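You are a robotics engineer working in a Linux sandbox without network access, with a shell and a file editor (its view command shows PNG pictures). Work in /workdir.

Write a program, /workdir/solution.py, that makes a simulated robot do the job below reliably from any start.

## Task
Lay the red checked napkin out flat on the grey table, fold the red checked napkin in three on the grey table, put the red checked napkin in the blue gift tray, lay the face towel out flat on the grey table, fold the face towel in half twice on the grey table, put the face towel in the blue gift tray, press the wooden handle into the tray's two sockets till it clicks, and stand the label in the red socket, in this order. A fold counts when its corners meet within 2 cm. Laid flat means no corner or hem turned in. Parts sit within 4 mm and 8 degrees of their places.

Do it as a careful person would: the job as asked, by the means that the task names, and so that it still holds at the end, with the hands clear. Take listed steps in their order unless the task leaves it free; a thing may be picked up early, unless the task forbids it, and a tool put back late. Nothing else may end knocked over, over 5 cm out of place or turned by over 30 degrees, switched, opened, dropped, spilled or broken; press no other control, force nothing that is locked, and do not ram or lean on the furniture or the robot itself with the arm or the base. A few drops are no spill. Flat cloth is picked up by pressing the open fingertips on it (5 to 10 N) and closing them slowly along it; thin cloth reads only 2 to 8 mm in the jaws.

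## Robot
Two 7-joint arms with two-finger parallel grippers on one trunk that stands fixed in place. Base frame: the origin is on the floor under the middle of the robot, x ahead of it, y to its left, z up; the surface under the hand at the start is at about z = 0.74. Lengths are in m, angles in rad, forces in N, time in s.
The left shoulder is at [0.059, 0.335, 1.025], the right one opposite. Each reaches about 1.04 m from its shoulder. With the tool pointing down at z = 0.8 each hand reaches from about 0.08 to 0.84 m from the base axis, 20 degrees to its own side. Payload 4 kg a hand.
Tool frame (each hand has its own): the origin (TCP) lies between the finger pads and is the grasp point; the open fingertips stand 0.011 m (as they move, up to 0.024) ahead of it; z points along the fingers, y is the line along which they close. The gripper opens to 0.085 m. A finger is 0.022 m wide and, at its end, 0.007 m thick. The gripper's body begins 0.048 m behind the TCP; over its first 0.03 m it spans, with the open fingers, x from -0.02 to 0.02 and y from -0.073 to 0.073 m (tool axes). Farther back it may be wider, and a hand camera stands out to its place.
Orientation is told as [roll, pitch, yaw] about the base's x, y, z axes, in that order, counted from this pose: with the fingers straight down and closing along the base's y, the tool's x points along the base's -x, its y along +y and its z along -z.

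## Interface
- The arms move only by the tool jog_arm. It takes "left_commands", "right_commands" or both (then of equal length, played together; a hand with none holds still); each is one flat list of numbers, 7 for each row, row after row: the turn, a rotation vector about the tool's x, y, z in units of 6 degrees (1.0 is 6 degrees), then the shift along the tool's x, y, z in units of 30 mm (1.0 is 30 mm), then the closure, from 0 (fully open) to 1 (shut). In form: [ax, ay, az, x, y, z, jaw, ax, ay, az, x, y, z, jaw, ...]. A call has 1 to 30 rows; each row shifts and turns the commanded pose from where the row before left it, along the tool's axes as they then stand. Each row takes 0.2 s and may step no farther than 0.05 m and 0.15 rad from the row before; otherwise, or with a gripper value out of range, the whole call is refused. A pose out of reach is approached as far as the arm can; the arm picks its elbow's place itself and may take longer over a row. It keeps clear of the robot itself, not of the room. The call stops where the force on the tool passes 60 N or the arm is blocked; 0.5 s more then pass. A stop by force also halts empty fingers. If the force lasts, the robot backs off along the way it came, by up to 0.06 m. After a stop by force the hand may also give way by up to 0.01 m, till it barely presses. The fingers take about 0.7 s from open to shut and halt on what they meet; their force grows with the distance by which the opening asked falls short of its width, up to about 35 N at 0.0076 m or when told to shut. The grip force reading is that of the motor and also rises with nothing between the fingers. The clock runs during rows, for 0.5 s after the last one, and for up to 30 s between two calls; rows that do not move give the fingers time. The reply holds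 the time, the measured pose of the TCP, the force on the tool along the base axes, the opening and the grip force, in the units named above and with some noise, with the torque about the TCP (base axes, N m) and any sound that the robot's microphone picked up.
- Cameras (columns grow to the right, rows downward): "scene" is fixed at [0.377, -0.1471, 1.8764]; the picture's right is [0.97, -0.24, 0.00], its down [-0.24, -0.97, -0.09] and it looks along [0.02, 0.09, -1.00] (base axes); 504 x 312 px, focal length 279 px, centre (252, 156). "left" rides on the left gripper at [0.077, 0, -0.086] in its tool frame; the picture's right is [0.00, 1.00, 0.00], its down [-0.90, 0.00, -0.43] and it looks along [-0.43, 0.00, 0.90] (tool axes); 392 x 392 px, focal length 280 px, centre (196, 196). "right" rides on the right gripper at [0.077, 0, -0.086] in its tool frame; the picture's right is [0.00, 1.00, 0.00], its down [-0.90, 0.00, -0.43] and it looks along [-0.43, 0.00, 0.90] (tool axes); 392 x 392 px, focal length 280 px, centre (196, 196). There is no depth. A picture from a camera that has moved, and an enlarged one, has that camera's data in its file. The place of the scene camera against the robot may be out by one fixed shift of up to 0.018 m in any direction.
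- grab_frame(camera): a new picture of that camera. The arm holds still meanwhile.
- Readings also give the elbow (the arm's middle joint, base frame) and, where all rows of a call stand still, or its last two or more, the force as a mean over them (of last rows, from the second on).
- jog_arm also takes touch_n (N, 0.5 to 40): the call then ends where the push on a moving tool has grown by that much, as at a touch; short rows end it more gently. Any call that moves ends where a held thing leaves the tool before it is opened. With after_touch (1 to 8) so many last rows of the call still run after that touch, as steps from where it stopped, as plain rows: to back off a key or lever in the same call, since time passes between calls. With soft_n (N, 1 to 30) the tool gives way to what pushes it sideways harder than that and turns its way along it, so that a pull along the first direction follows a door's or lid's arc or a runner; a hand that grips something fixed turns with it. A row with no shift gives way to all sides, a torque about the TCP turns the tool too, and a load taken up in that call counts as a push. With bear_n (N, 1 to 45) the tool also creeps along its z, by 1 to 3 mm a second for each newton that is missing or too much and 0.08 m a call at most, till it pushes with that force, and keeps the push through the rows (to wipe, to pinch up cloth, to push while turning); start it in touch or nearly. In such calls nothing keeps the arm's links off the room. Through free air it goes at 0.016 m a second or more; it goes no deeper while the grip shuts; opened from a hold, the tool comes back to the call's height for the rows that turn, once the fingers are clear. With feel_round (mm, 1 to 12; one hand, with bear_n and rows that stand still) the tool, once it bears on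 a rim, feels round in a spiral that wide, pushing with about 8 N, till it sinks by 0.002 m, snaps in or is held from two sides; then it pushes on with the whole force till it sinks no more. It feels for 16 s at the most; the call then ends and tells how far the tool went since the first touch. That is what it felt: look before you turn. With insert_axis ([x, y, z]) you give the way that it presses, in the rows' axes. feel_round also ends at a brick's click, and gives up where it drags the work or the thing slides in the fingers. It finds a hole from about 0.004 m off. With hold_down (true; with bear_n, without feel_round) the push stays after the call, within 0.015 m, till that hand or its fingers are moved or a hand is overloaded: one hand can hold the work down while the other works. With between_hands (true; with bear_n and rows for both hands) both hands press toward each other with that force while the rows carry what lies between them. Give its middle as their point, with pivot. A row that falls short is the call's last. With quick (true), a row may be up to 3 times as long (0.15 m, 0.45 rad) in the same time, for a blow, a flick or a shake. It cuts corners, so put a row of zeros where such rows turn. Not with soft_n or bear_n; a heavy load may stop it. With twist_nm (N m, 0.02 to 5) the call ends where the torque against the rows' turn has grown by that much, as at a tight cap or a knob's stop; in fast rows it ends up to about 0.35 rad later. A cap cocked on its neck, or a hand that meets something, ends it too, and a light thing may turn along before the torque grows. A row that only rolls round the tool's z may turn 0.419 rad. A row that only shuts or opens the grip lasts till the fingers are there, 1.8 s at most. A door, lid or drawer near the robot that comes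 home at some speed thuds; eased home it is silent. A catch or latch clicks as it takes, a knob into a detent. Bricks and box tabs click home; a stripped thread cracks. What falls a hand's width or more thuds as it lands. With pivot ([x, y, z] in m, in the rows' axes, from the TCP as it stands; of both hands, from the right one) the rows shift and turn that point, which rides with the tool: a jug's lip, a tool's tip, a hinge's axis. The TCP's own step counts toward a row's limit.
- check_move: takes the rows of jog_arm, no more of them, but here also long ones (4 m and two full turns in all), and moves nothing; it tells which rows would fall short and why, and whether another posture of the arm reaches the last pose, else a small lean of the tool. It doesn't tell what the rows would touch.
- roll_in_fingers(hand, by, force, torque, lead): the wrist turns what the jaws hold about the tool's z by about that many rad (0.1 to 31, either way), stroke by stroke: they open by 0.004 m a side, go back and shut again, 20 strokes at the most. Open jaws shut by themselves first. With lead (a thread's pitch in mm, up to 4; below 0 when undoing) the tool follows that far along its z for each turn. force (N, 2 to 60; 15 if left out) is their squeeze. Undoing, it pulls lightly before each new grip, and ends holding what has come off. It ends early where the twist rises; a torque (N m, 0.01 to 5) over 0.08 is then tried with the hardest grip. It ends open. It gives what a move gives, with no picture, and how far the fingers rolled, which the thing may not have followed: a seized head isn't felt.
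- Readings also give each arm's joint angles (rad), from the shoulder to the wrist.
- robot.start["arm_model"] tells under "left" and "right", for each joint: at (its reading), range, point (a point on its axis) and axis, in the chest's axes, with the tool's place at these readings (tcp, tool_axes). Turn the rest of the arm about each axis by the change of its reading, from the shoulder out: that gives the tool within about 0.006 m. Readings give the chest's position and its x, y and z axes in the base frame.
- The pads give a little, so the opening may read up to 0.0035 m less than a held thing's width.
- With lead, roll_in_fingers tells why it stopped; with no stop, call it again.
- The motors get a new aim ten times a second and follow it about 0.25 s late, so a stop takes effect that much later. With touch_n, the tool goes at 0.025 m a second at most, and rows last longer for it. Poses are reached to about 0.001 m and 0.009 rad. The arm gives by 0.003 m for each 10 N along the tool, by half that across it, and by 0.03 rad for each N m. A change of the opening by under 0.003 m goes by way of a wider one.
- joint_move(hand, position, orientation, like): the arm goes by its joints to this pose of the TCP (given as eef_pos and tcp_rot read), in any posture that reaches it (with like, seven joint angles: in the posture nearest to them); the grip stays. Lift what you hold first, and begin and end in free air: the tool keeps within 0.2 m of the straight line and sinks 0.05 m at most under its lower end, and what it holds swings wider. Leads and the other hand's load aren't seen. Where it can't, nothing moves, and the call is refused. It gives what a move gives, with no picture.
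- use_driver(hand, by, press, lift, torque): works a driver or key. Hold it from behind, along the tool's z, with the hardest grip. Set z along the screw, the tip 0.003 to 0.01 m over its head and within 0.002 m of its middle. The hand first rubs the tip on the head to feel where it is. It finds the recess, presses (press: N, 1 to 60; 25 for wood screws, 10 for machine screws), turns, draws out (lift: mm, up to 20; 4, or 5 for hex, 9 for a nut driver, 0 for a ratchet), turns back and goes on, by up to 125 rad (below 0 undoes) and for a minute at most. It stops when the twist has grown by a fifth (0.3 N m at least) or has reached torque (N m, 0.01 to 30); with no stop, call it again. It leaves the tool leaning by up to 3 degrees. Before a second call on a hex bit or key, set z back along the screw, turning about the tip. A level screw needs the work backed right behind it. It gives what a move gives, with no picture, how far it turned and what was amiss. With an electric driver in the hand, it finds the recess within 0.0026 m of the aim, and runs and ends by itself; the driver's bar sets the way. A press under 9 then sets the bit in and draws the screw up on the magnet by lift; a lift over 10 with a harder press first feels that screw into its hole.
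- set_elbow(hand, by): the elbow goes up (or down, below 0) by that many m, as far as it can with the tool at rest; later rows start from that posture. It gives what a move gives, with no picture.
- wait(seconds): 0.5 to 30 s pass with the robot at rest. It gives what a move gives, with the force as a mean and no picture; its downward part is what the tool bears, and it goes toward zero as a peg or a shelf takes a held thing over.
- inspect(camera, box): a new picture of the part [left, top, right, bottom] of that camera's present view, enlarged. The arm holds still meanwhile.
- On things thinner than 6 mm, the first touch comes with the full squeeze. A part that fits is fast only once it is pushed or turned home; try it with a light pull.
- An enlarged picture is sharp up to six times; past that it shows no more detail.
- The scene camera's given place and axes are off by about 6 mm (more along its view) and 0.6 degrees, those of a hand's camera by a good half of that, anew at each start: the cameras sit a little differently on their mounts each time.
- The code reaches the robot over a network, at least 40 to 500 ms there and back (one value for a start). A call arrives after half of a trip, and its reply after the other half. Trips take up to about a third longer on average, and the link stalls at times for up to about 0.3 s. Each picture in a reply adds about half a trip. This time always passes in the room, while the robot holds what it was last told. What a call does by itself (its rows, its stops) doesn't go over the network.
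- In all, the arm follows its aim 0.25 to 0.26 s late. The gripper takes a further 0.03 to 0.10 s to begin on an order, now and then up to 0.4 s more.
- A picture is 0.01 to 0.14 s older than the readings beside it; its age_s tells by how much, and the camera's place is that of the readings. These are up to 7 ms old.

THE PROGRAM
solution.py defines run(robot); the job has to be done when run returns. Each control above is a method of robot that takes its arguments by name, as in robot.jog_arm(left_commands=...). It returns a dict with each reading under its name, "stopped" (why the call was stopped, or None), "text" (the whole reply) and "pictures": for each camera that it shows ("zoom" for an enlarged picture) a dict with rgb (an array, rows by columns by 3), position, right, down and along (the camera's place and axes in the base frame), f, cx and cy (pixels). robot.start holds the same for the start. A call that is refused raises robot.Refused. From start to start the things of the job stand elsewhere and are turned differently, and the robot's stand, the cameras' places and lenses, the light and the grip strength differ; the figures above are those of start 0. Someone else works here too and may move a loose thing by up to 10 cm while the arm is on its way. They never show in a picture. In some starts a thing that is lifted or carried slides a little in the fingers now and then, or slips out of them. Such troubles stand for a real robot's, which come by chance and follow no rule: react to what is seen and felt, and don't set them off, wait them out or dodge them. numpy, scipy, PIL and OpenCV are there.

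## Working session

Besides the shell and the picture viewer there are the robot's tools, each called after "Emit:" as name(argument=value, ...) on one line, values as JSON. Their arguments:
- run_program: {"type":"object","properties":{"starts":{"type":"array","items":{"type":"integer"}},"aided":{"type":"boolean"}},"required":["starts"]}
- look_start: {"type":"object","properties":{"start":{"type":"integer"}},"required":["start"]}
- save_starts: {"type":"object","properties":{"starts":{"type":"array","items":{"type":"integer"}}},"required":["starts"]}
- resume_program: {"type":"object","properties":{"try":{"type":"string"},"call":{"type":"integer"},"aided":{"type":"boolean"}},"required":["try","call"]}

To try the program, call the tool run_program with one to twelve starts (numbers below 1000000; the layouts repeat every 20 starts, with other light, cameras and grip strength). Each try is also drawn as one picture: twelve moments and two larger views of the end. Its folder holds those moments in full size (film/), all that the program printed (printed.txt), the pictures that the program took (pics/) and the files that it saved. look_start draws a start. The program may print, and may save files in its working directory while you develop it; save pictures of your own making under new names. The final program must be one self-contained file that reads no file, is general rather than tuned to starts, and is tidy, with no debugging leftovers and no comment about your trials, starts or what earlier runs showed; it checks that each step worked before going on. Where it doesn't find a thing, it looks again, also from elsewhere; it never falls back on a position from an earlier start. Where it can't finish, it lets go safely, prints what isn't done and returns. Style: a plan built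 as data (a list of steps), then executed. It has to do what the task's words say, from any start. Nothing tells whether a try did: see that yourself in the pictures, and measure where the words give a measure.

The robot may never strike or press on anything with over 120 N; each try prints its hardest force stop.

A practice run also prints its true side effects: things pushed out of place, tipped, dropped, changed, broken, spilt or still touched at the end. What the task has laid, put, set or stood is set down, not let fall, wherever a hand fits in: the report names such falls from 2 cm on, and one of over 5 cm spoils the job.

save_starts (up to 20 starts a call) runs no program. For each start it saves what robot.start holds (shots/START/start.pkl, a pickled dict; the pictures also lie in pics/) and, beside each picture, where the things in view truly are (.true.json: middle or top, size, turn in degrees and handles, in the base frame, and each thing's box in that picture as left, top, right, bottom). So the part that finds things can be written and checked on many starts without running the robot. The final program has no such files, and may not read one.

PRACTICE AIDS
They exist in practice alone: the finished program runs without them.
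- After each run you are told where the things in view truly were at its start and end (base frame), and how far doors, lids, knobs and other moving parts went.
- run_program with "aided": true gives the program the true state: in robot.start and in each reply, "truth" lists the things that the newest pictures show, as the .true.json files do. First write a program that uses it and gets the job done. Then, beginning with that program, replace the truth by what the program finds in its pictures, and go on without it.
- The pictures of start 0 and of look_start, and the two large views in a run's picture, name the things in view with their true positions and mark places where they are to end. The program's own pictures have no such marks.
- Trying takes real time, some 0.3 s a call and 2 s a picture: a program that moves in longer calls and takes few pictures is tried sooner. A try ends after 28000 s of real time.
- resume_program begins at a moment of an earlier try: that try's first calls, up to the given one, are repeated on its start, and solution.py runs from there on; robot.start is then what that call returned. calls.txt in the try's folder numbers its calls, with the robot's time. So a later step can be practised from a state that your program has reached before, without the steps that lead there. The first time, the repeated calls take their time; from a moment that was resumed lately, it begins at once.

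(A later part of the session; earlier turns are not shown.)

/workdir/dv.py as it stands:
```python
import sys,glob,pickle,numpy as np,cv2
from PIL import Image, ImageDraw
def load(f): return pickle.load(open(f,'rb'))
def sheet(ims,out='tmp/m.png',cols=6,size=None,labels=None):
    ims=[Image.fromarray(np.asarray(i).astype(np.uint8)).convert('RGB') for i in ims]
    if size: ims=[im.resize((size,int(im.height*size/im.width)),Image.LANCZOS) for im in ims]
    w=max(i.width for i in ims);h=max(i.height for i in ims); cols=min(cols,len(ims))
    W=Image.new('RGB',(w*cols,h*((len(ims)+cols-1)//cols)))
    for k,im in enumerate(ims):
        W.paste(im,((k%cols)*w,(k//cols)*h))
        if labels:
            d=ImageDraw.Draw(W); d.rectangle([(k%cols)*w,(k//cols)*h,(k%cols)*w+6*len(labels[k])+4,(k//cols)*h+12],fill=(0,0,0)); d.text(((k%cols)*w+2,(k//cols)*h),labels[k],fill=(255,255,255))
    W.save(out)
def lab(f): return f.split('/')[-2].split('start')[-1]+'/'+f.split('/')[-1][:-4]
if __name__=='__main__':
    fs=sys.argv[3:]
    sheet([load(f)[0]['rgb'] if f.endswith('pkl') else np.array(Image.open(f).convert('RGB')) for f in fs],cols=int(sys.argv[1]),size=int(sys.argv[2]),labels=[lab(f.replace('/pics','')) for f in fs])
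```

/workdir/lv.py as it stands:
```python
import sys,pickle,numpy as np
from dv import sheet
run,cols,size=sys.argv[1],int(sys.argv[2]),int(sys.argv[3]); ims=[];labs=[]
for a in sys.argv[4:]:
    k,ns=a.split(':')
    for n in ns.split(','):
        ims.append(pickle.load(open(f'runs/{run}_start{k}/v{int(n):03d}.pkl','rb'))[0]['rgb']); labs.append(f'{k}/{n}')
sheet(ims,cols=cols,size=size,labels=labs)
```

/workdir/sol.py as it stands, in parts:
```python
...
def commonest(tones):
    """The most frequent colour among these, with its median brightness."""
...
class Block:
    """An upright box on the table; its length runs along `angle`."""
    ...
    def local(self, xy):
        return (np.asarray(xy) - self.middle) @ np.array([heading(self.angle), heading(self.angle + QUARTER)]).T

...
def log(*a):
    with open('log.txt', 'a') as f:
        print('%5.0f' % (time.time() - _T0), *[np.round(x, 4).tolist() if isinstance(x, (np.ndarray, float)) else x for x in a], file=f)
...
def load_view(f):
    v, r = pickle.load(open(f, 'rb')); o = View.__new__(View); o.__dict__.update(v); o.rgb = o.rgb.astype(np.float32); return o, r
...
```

View /workdir/tmp/m.png

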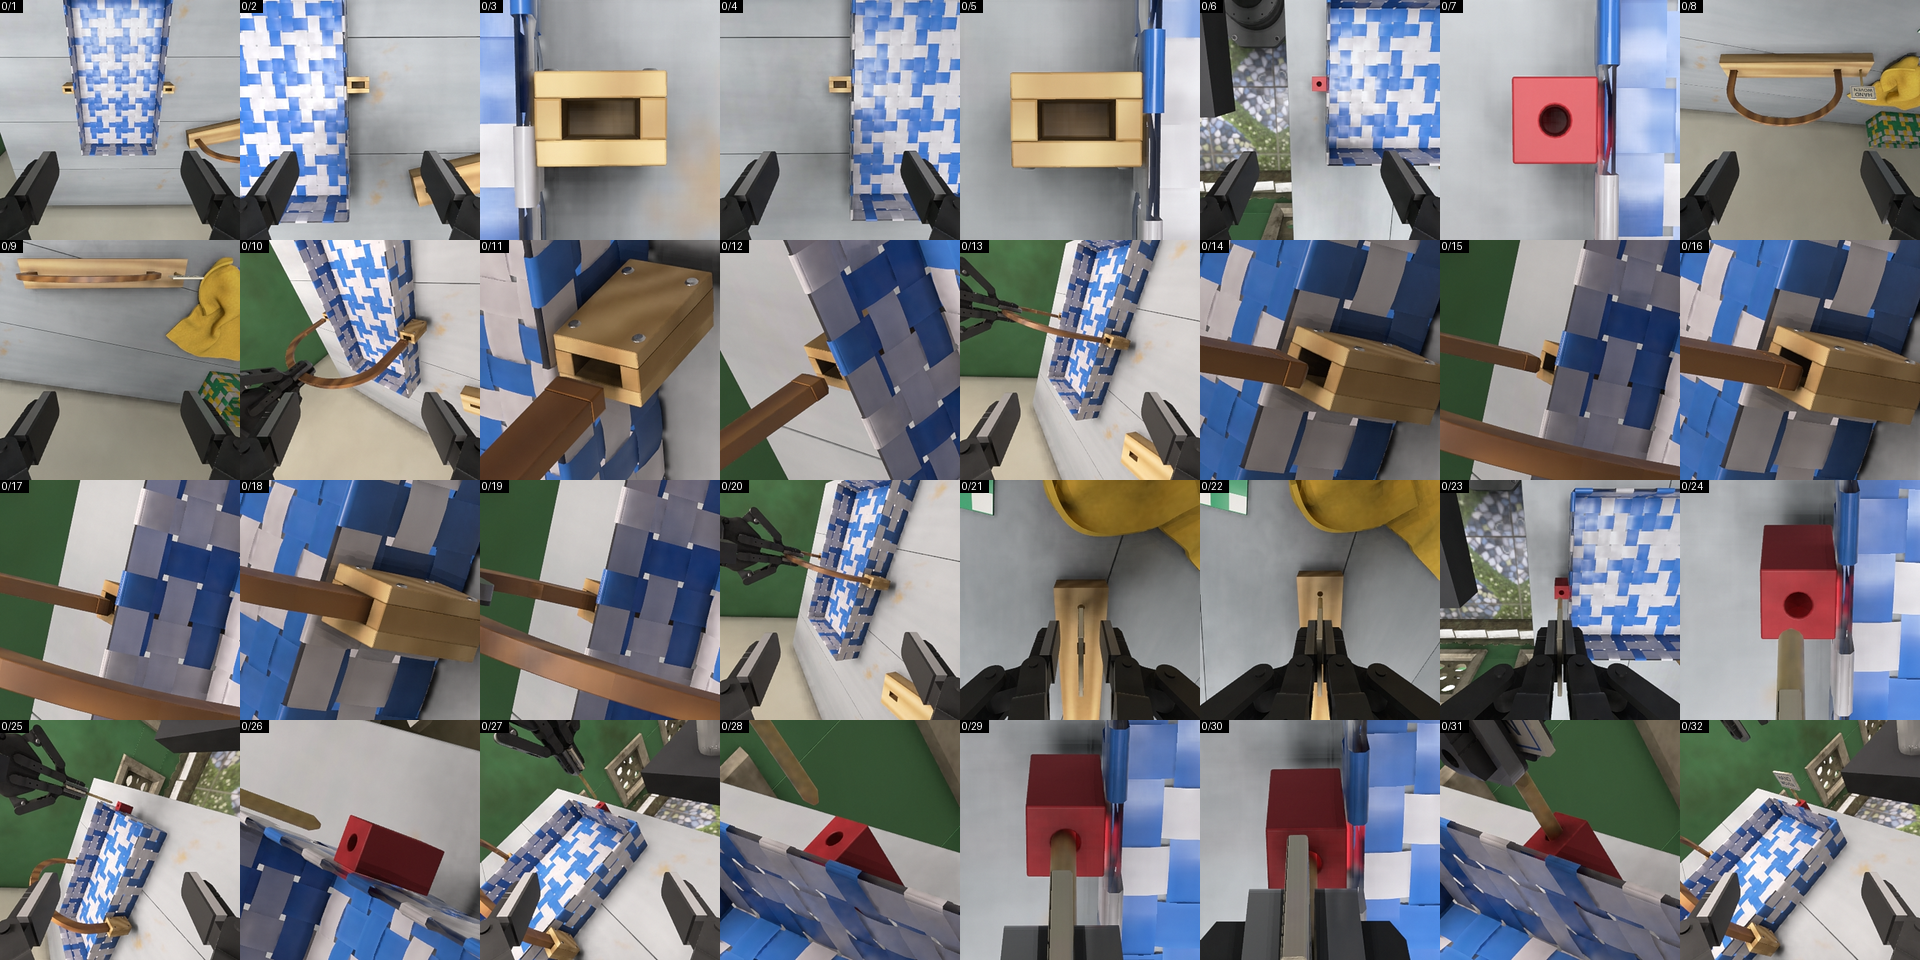

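View /workdir/start0/pics/000_scene.png

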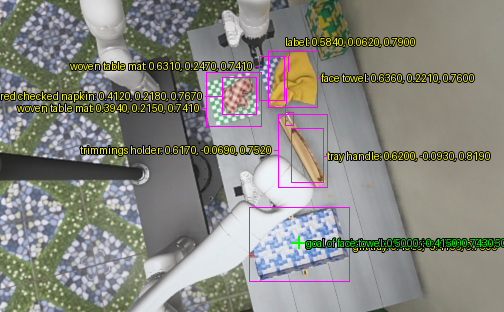

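```bash
cd /workdir; grep -v "^.\{6\}calib" runs/018_start1/log.txt | cut -c1-520 | head -40; cat > t22.py <<'E'
from sol import *
from dv import sheet
for k in range(4):
    out=[]
    for n in (1,2,3,5,6,7,8,9,21,23,24,10,11,13,14,20,25,27):
        try: v,r=load_view(f'runs/018_start{k}/v{n:03d}.pkl')
        except: continue
        logs=np.log(cv2.GaussianBlur(v.rgb,(0,0),0.8)+4); t=np.stack([logs[...,0]-logs[...,1],logs[...,1]-logs[...,2],logs[...,1]],-1)
        g=commonest(t[(logs[...,1]>4.2)&(np.abs(t[...,:2]).max(-1)<0.25)])
        out.append('%d:%.2f,%.2f,%.1f'%(n,*g))
    print(k,*out)
E
python3 t22.py
```

```text
    0 cached 1
   38 gripped | ["right joints allow a turn about the tool's z of: [4.712, -2.094]"] [-0.6, 0.4, 0.8] [0.01, -0.09, -0.01] [0.656, -0.1306, 0.8865, -1.401, 0.0, -0.003] 0.0067
   42 lifted | ["right joints allow a turn about the tool's z of: [4.538, -2.094]"] [0.2, 0.4, 0.4] [0.01, 0.01, 0.01] [0.6553, -0.1316, 0.9157, -1.4, 0.0, -0.005] 0.0067
   52 hover | ["right joints allow a turn about the tool's z of: [5.934, -2.269]"] [-0.3, -0.2, -0.1] [0.03, 0.03, 0.0] [0.5007, -0.4147, 0.9435, -1.569, -0.004, -0.002] 0.0067
   72 truth tray handle {'centre': [0.501, -0.415, 0.876], 'yaw': -90.0, 'tilt': 0}
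   77 touch | ["right joints allow a turn about the tool's z of: [5.76, -2.269]"] [0.3, 0.1, 0.2] [-0.02, -0.01, -0.01] [0.5006, -0.4157, 0.9233, -1.569, -0.004, -0.003] 0.0067
   78 truth tray handle {'centre': [0.5, -0.416, 0.855], 'yaw': -90.0, 'tilt': 0}
   88 STOP stopped in row 2 (right hand): it sank and bears again, or is held fro [] {'right': [0.501, -0.416, 0.902, -1.569, -0.001, 0.002]}
   88 felt | ["right joints allow a turn about the tool's z of: [5.76, -2.269]", 'the right tool went since the first touch: [-0.0001, 0.0001, -0.0008]', 'heard: snap', 'stopped in row 2 (right hand): it sank and bears again, or is held from two sides; the commanded pose is now the measured one'] [0.2, -0.5, 0.5] [-0.01, 0.05, -0.02] [0.5009, -0.4159, 0.9022, -1.569, -0.001, 0.002] 0.0067
   90 truth tray handle {'centre': [0.501, -0.416, 0.834], 'yaw': -90.0, 'tilt': 0}
   90 truth gift tray {'centre': [0.493, -0.416, 0.769], 'yaw': -90.0, 'tilt': 0}
   97 pressed | ["right joints allow a turn about the tool's z of: [5.76, -2.269]"] [-5.9, -0.2, 22.9] [-0.02, 0.12, 0.05] [0.5012, -0.4158, 0.9016, -1.569, -0.007, 0.005] 0.0067
   98 truth tray handle {'centre': [0.501, -0.416, 0.834], 'yaw': -90.0, 'tilt': 0}
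  118 gripped | ["right joints allow a turn about the tool's z of: [4.363, -2.269]"] [0.0, -0.6, 0.8] [0.04, 0.05, 0.02] [0.6294, 0.0276, 0.825, -1.398, 0.005, 0.0] 0.0047
  122 lifted | ["right joints allow a turn about the tool's z of: [4.363, -2.269]"] [-0.7, 0.8, 0.2] [0.04, -0.01, -0.01] [0.6293, 0.0264, 0.8554, -1.398, 0.005, 0.0] 0.0047
  131 hover | ["right joints allow a turn about the tool's z of: [5.061, -2.793]"] [0.6, -0.1, 0.2] [0.01, 0.0, 0.06] [0.3139, -0.4146, 0.8817, -1.571, 0.003, -0.002] 0.0047
  148 truth label {'centre': [0.314, -0.416, 0.847], 'yaw': -90.0, 'tilt': 3}
  150 touch | ["right joints allow a turn about the tool's z of: [5.061, -2.793]", "stopped in row 6 (right hand): the force on the tool changed by as much as was asked; the commanded pose now lies on the row's line, as far along as the tool got"] [0.3, 0.2, -0.5] [0.01, -0.02, 0.02] [0.3135, -0.4139, 0.8745, -1.573, 0.011, -0.005] 0.0047
  169 STOP stopped in row 2 (right hand): it sank and bears again, or is held fro [] {'right': [0.318, -0.414, 0.847, -1.573, 0.005, -0.016]}
  169 felt | ["right joints allow a turn about the tool's z of: [6.283, -2.793]", 'the right tool went since the first touch: [0.0038, -0.0002, -0.0269]', 'stopped in row 2 (right hand): it sank and bears again, or is held from two sides; the commanded pose is now the measured one'] [-0.2, -0.4, 0.2] [0.0, 0.01, 0.01] [0.3181, -0.4145, 0.8474, -1.573, 0.005, -0.016] 0.0047
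  170 truth label {'centre': [0.317, -0.416, 0.813], 'yaw': -90.0, 'tilt': 2}
  174 truth label {'centre': [0.318, -0.417, 0.813], 'yaw': -90.0, 'tilt': 2}
0 1:-0.02,-0.01,5.2 2:-0.01,-0.01,5.3 3:-0.01,-0.02,5.2 5:-0.02,-0.01,5.2 6:-0.01,-0.02,5.3 7:-0.01,-0.02,5.3 8:0.03,0.10,4.9 9:-0.01,-0.01,5.0 21:-0.02,-0.01,5.0 23:-0.01,-0.02,5.2 24:-0.02,-0.02,5.2 10:0.02,0.01,5.3 11:0.06,0.00,5.2 13:0.02,0.01,5.3 14:0.06,0.01,4.7 20:0.02,0.01,5.3 25:0.02,0.01,5.4 27:0.02,0.01,5.3
1 1:-0.03,-0.01,4.9 2:-0.03,-0.02,4.9 3:-0.03,-0.02,4.9 5:-0.04,-0.01,4.8 6:-0.03,-0.02,5.0 7:-0.04,-0.03,5.0 8:-0.03,-0.01,4.9 9:-0.03,-0.00,4.9 21:-0.03,-0.01,4.9 23:-0.03,-0.02,5.0 24:-0.04,-0.03,4.9 10:-0.02,-0.02,5.2 11:-0.02,-0.02,4.8 13:-0.02,-0.02,5.2 14:0.04,0.01,4.8 20:-0.02,-0.02,5.0 25:-0.02,-0.02,5.2 27:-0.02,-0.02,5.0
2 1:-0.01,-0.02,5.0 2:-0.01,-0.02,5.1 3:-0.01,-0.02,4.9 5:-0.01,-0.02,5.0 6:-0.01,-0.02,5.0 7:-0.01,-0.02,5.1 8:0.05,0.13,4.7 9:0.05,0.13,4.7 21:-0.01,-0.01,4.8 23:-0.01,-0.02,5.0 24:-0.01,-0.02,4.8 10:-0.02,-0.03,5.1 11:0.02,-0.04,5.1 13:-0.02,-0.03,5.2 14:0.02,-0.04,5.0 20:-0.02,-0.03,5.2 25:-0.02,-0.03,5.3 27:-0.02,-0.03,5.2
3 1:-0.04,-0.02,5.2 2:-0.03,-0.02,5.1 3:-0.03,-0.02,5.1 5:-0.04,-0.02,5.0 6:-0.03,-0.02,5.1 7:-0.03,-0.02,5.3 8:0.02,0.11,5.1 9:0.02,0.12,5.0 21:-0.03,-0.01,4.8 23:-0.03,-0.02,5.2 24:-0.04,-0.03,4.8 10:-0.02,-0.02,5.2 11:0.02,-0.02,5.3 13:-0.02,-0.02,5.3 14:0.03,0.00,4.9 20:-0.02,-0.02,5.3 25:-0.02,-0.02,5.3 27:-0.02,-0.02,5.4
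```

```bash
cd /workdir; cat > t22.py <<'E'
from sol import *
from dv import sheet
ims=[];labs=[]
for k,n in ((0,1),(1,3),(2,7),(1,8),(2,9),(0,11),(1,12),(2,14),(3,15),(0,24),(1,26),(3,28)):
    v,r=load_view(f'runs/018_start{k}/v{n:03d}.pkl')
    logs=np.log(cv2.GaussianBlur(v.rgb,(0,0),0.8)+4); red=logs[...,0]-logs[...,1]; yel=logs[...,1]-logs[...,2]
    def cm(a):
        lut=np.array([(0,0,120),(0,100,255),(160,160,160),(0,200,0),(255,255,0),(255,140,0),(255,0,0),(255,0,255),(255,255,255)])
        return lut[np.digitize(a,[-0.3,-0.1,0.1,0.2,0.3,0.4,0.5,0.7])]
    ims+=[v.rgb,cm(red),cm(yel)]; labs+=[f'{k}/{n}','red','yellow']
sheet(ims,cols=9,size=220,labels=labs); print(v.rgb.shape)
E
python3 t22.py
```

```text
(392, 392, 3)
```

View /workdir/tmp/m.png

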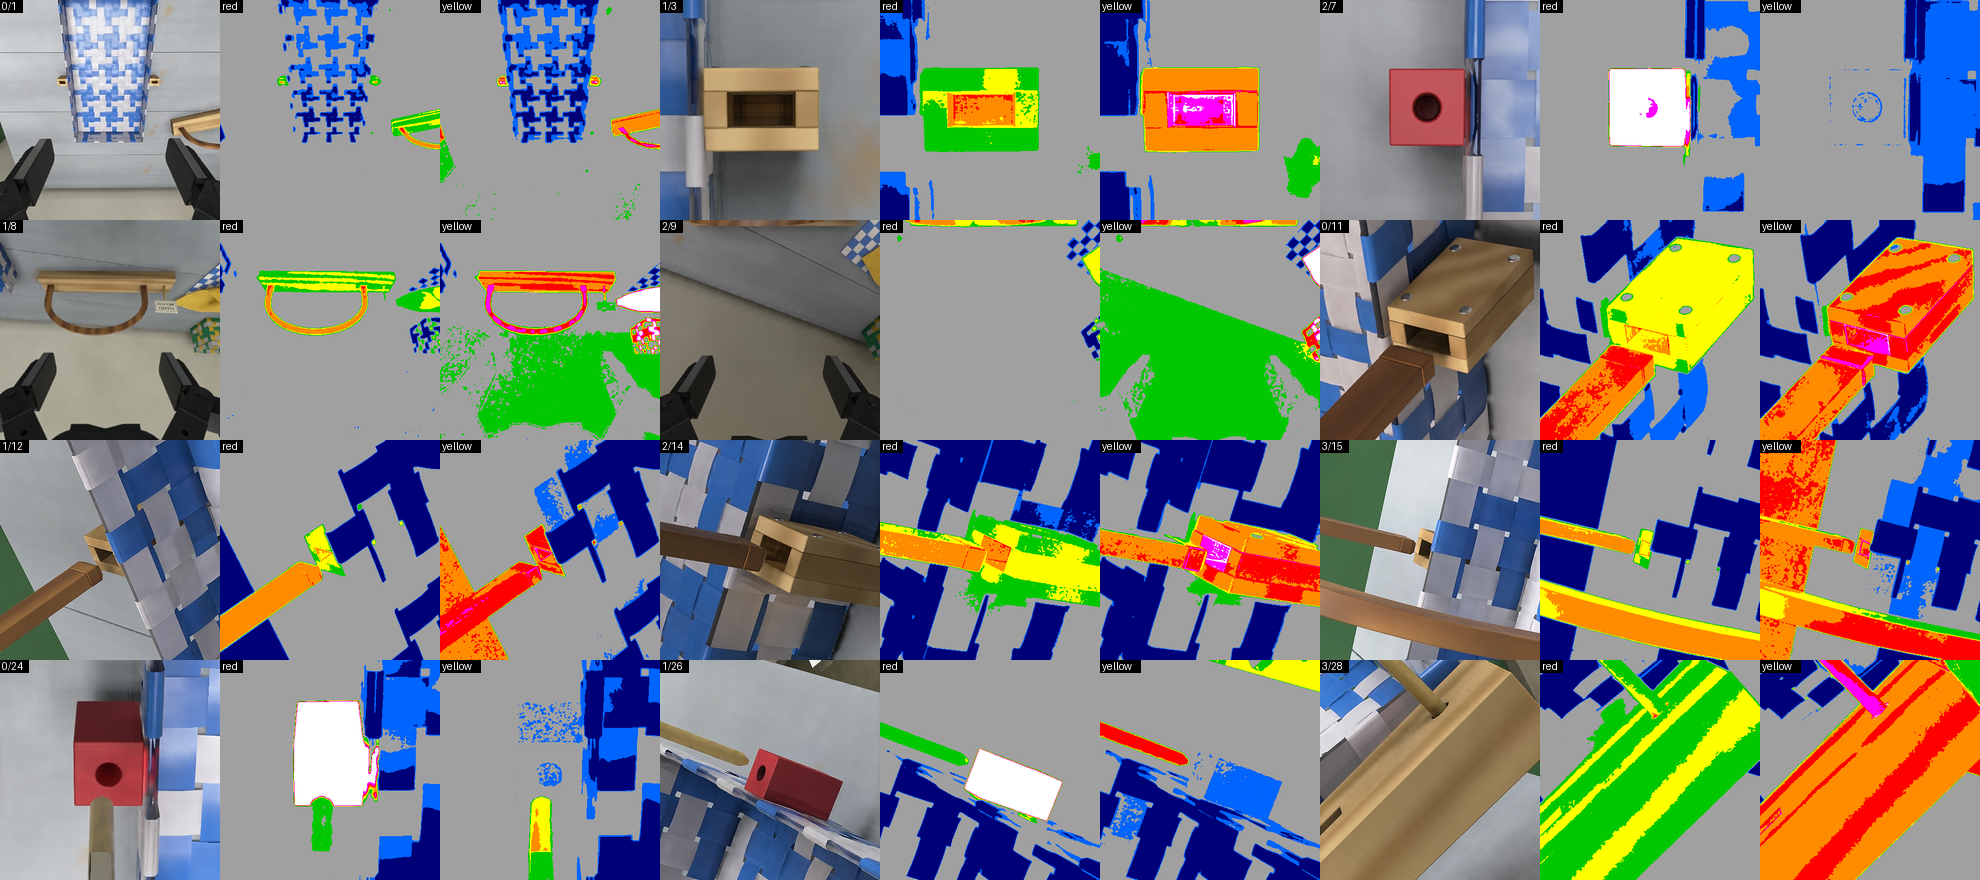

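```bash
cd /workdir; cat > t22.py <<'E'
from sol import *
import json,glob
for k in range(20):
    T={}
    for f in glob.glob(f'shots/{k}/pics/*.true.json'):
        for t in json.load(open(f))['things']: T.setdefault(t['name'],[]); T[t['name']].append(t)
    H=T['trimmings holder'][0]; b=Block(H['centre'],np.radians(H['yaw']),0,0,0)
    s='%2d H %s %d '%(k,H['centre'][:2],H['yaw'])
    for n in ('tray handle','label'):
        t=T[n][0]; s+=' %s %s y%d t%d z%s'%(n[:6],np.round(b.local(t['centre'][:2])*1000).tolist(),t['yaw']-H['yaw'],t['tilt'],t['foot_top_z'])
    c=T.get('woven caddy'); s+=' C %s'%(c and (c[0]['centre'],c[0]['yaw']),)
    print(s, set(T)-{'tray handle','label','trimmings holder','woven caddy','gift tray','grey table','blue gift tray','face towel','red checked napkin','woven table mat'})
E
python3 t22.py; cat mock.py; cat ed.py; python3 lv.py 025 6 320 0:1 1:1 2:1 3:1 4:1 5:1 6:1 7:1 8:1 9:1 10:1 11:1
```

```text
 0 H [0.617, -0.069] -76  tray h [24.0, -3.0] y0 t3 z[0.745, 0.892] label [-135.0, -0.0] y0 t2 z[0.744, 0.836] C None set()
 1 H [0.654, -0.107] -80  tray h [24.0, -3.0] y0 t3 z[0.745, 0.892] label [-135.0, 0.0] y0 t2 z[0.744, 0.836] C None set()
 2 H [0.719, -0.113] -66  tray h [23.0, -4.0] y0 t3 z[0.745, 0.892] label [-135.0, -0.0] y0 t2 z[0.744, 0.836] C None set()
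 3 H [0.704, -0.079] -98  tray h [25.0, -3.0] y0 t3 z[0.745, 0.892] label [-134.0, -1.0] y0 t2 z[0.744, 0.836] C None set()
 4 H [0.62, -0.1] -76  tray h [24.0, -3.0] y0 t3 z[0.745, 0.892] label [-135.0, 1.0] y0 t2 z[0.744, 0.836] C None set()
 5 H [0.609, -0.081] -114  tray h [24.0, -2.0] y0 t3 z[0.745, 0.892] label [-135.0, -1.0] y0 t2 z[0.744, 0.836] C None set()
 6 H [0.575, -0.068] -82  tray h [24.0, -3.0] y0 t3 z[0.745, 0.892] label [-134.0, -1.0] y0 t2 z[0.744, 0.836] C None set()
 7 H [0.642, -0.07] -92  tray h [24.0, -3.0] y0 t3 z[0.745, 0.892] label [-135.0, 1.0] y0 t2 z[0.744, 0.836] C None set()
 8 H [0.649, -0.069] -70  tray h [24.0, -4.0] y0 t3 z[0.745, 0.892] label [-134.0, -1.0] y0 t2 z[0.744, 0.836] C None set()
 9 H [0.556, -0.071] -75  tray h [24.0, -3.0] y0 t3 z[0.745, 0.892] label [-135.0, -1.0] y0 t2 z[0.744, 0.836] C ([0.84, 0.39, 0.795], -86.0) set()
10 H [0.573, -0.117] -86  tray h [25.0, -3.0] y0 t3 z[0.745, 0.892] label [-134.0, 1.0] y0 t2 z[0.744, 0.836] C None set()
11 H [0.616, -0.107] -95  tray h [24.0, -3.0] y0 t3 z[0.745, 0.892] label [-135.0, 0.0] y0 t2 z[0.744, 0.836] C None set()
12 H [0.723, -0.109] -92  tray h [24.0, -3.0] y0 t3 z[0.745, 0.892] label [-135.0, 0.0] y0 t2 z[0.744, 0.836] C ([0.84, 0.39, 0.795], -86.0) set()
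13 H [0.564, -0.078] -109  tray h [23.0, -4.0] y0 t3 z[0.745, 0.892] label [-135.0, -1.0] y0 t2 z[0.744, 0.836] C None set()
14 H [0.725, -0.094] -80  tray h [24.0, -3.0] y0 t3 z[0.745, 0.892] label [-135.0, -1.0] y0 t2 z[0.744, 0.836] C ([0.84, 0.39, 0.795], -86.0) set()
15 H [0.701, -0.092] -107  tray h [24.0, -3.0] y0 t3 z[0.745, 0.892] label [-135.0, -0.0] y0 t2 z[0.744, 0.836] C None set()
16 H [0.557, -0.093] -99  tray h [24.0, -3.0] y0 t3 z[0.745, 0.892] label [-135.0, -1.0] y0 t2 z[0.744, 0.836] C None set()
17 H [0.609, -0.095] -100  tray h [25.0, -3.0] y0 t3 z[0.745, 0.892] label [-135.0, -1.0] y0 t2 z[0.744, 0.836] C None set()
18 H [0.55, -0.087] -115  tray h [25.0, -3.0] y0 t3 z[0.745, 0.892] label [-135.0, 0.0] y0 t2 z[0.744, 0.836] C None set()
19 H [0.724, -0.098] -93  tray h [24.0, -3.0] y0 t3 z[0.745, 0.892] label [-134.0, 1.0] y0 t2 z[0.744, 0.836] C None set()
"""Dry run: replays kinematics only, with stored pictures, to catch coding errors."""
import sys,pickle,numpy as np,os,glob,runpy,json
from scipy.spatial.transform import Rotation as R
class Refused(Exception): pass
D=np.diag([-1.,1,-1])
class Mock:
    Refused=Refused
    def __init__(s,k,views):
        s.start=pickle.load(open(f'/workdir/shots/{k}/start.pkl','rb')); s.r={a:b for a,b in s.start.items() if a!='pictures'}
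        T=json.load(open(glob.glob(f'/workdir/shots/{k}/pics/*scene.true.json')[0])); s.start['truth']=s.r['truth']=T
        s.views=views; s.n=0; s.k=0
    def rep(s,**k): return dict(s.r,stopped=None,text='',pictures={},**k)
    def jog_arm(s,**k):
        for h in ('left','right'):
            if h+'_commands' not in k: continue
            rows=np.reshape(k[h+'_commands'],(-1,7)); assert 0<len(rows)<=30
            p=np.array(s.r[h+'_eef_pos']); M=R.from_euler('xyz',s.r[h+'_tcp_rot']).as_matrix()@D; q=3 if k.get('quick') else 1
            for r in rows:
                assert np.linalg.norm(r[3:6])*.03<=.05*q and np.linalg.norm(r[:3])*.10472<=.15*q and 0<=r[6]<=1,(h,r)
                p=p+M@r[3:6]*.03; M=M@R.from_rotvec(r[:3]*.10472).as_matrix()
            s.r[h+'_eef_pos']=p.tolist(); s.r[h+'_tcp_rot']=R.from_matrix(M@D).as_euler('xyz').tolist(); s.r[h+'_opening']=max(0.009,0.0853*(1-r[6]))
        return s.rep()
    def wait(s,**k): return s.rep()
    def grab_frame(s,camera):
        r=s.rep()
        if camera=='scene': r['pictures']={'scene':s.start['pictures']['scene']}; return r
        s.k+=1; r['pictures']={camera:s.pic()}; return r
    def pic(s):
        v=pickle.load(open(s.views[s.k%len(s.views)],'rb'))[0]
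        return dict(rgb=v['rgb'],position=v['eye'],right=v['axes'][:,0],down=v['axes'][:,1],along=v['axes'][:,2],f=v['f'],cx=v['centre'][0]+.5,cy=v['centre'][1]+.5)
    def inspect(s,camera,box):
        r=s.rep(); r['pictures']={'zoom':s.pic()}; return r
views=[os.path.abspath(f) for f in sys.argv[2:]]
os.makedirs('/tmp/mock',exist_ok=True); os.chdir('/tmp/mock'); [os.remove(f) for f in glob.glob('*')]
G={'__name__':'sol'}; exec(compile(open('/workdir/solution.py').read(),'solution.py','exec'),G)
if os.environ.get('FLAT'): G['Spreading'].is_flat=G['Spreading'].is_in_lane=lambda s,o:True
G['run'](Mock(int(sys.argv[1]),views))
def sub(f, a, b, n=1):
    s=open(f).read(); assert a in s, (f,a[:60]); open(f,'w').write(s.replace(a,b,n))
def between(f, a, b, new):
    s=open(f).read(); i=s.index(a); j=s.index(b,i) if b else len(s); open(f,'w').write(s[:i]+new+s[j:])
```

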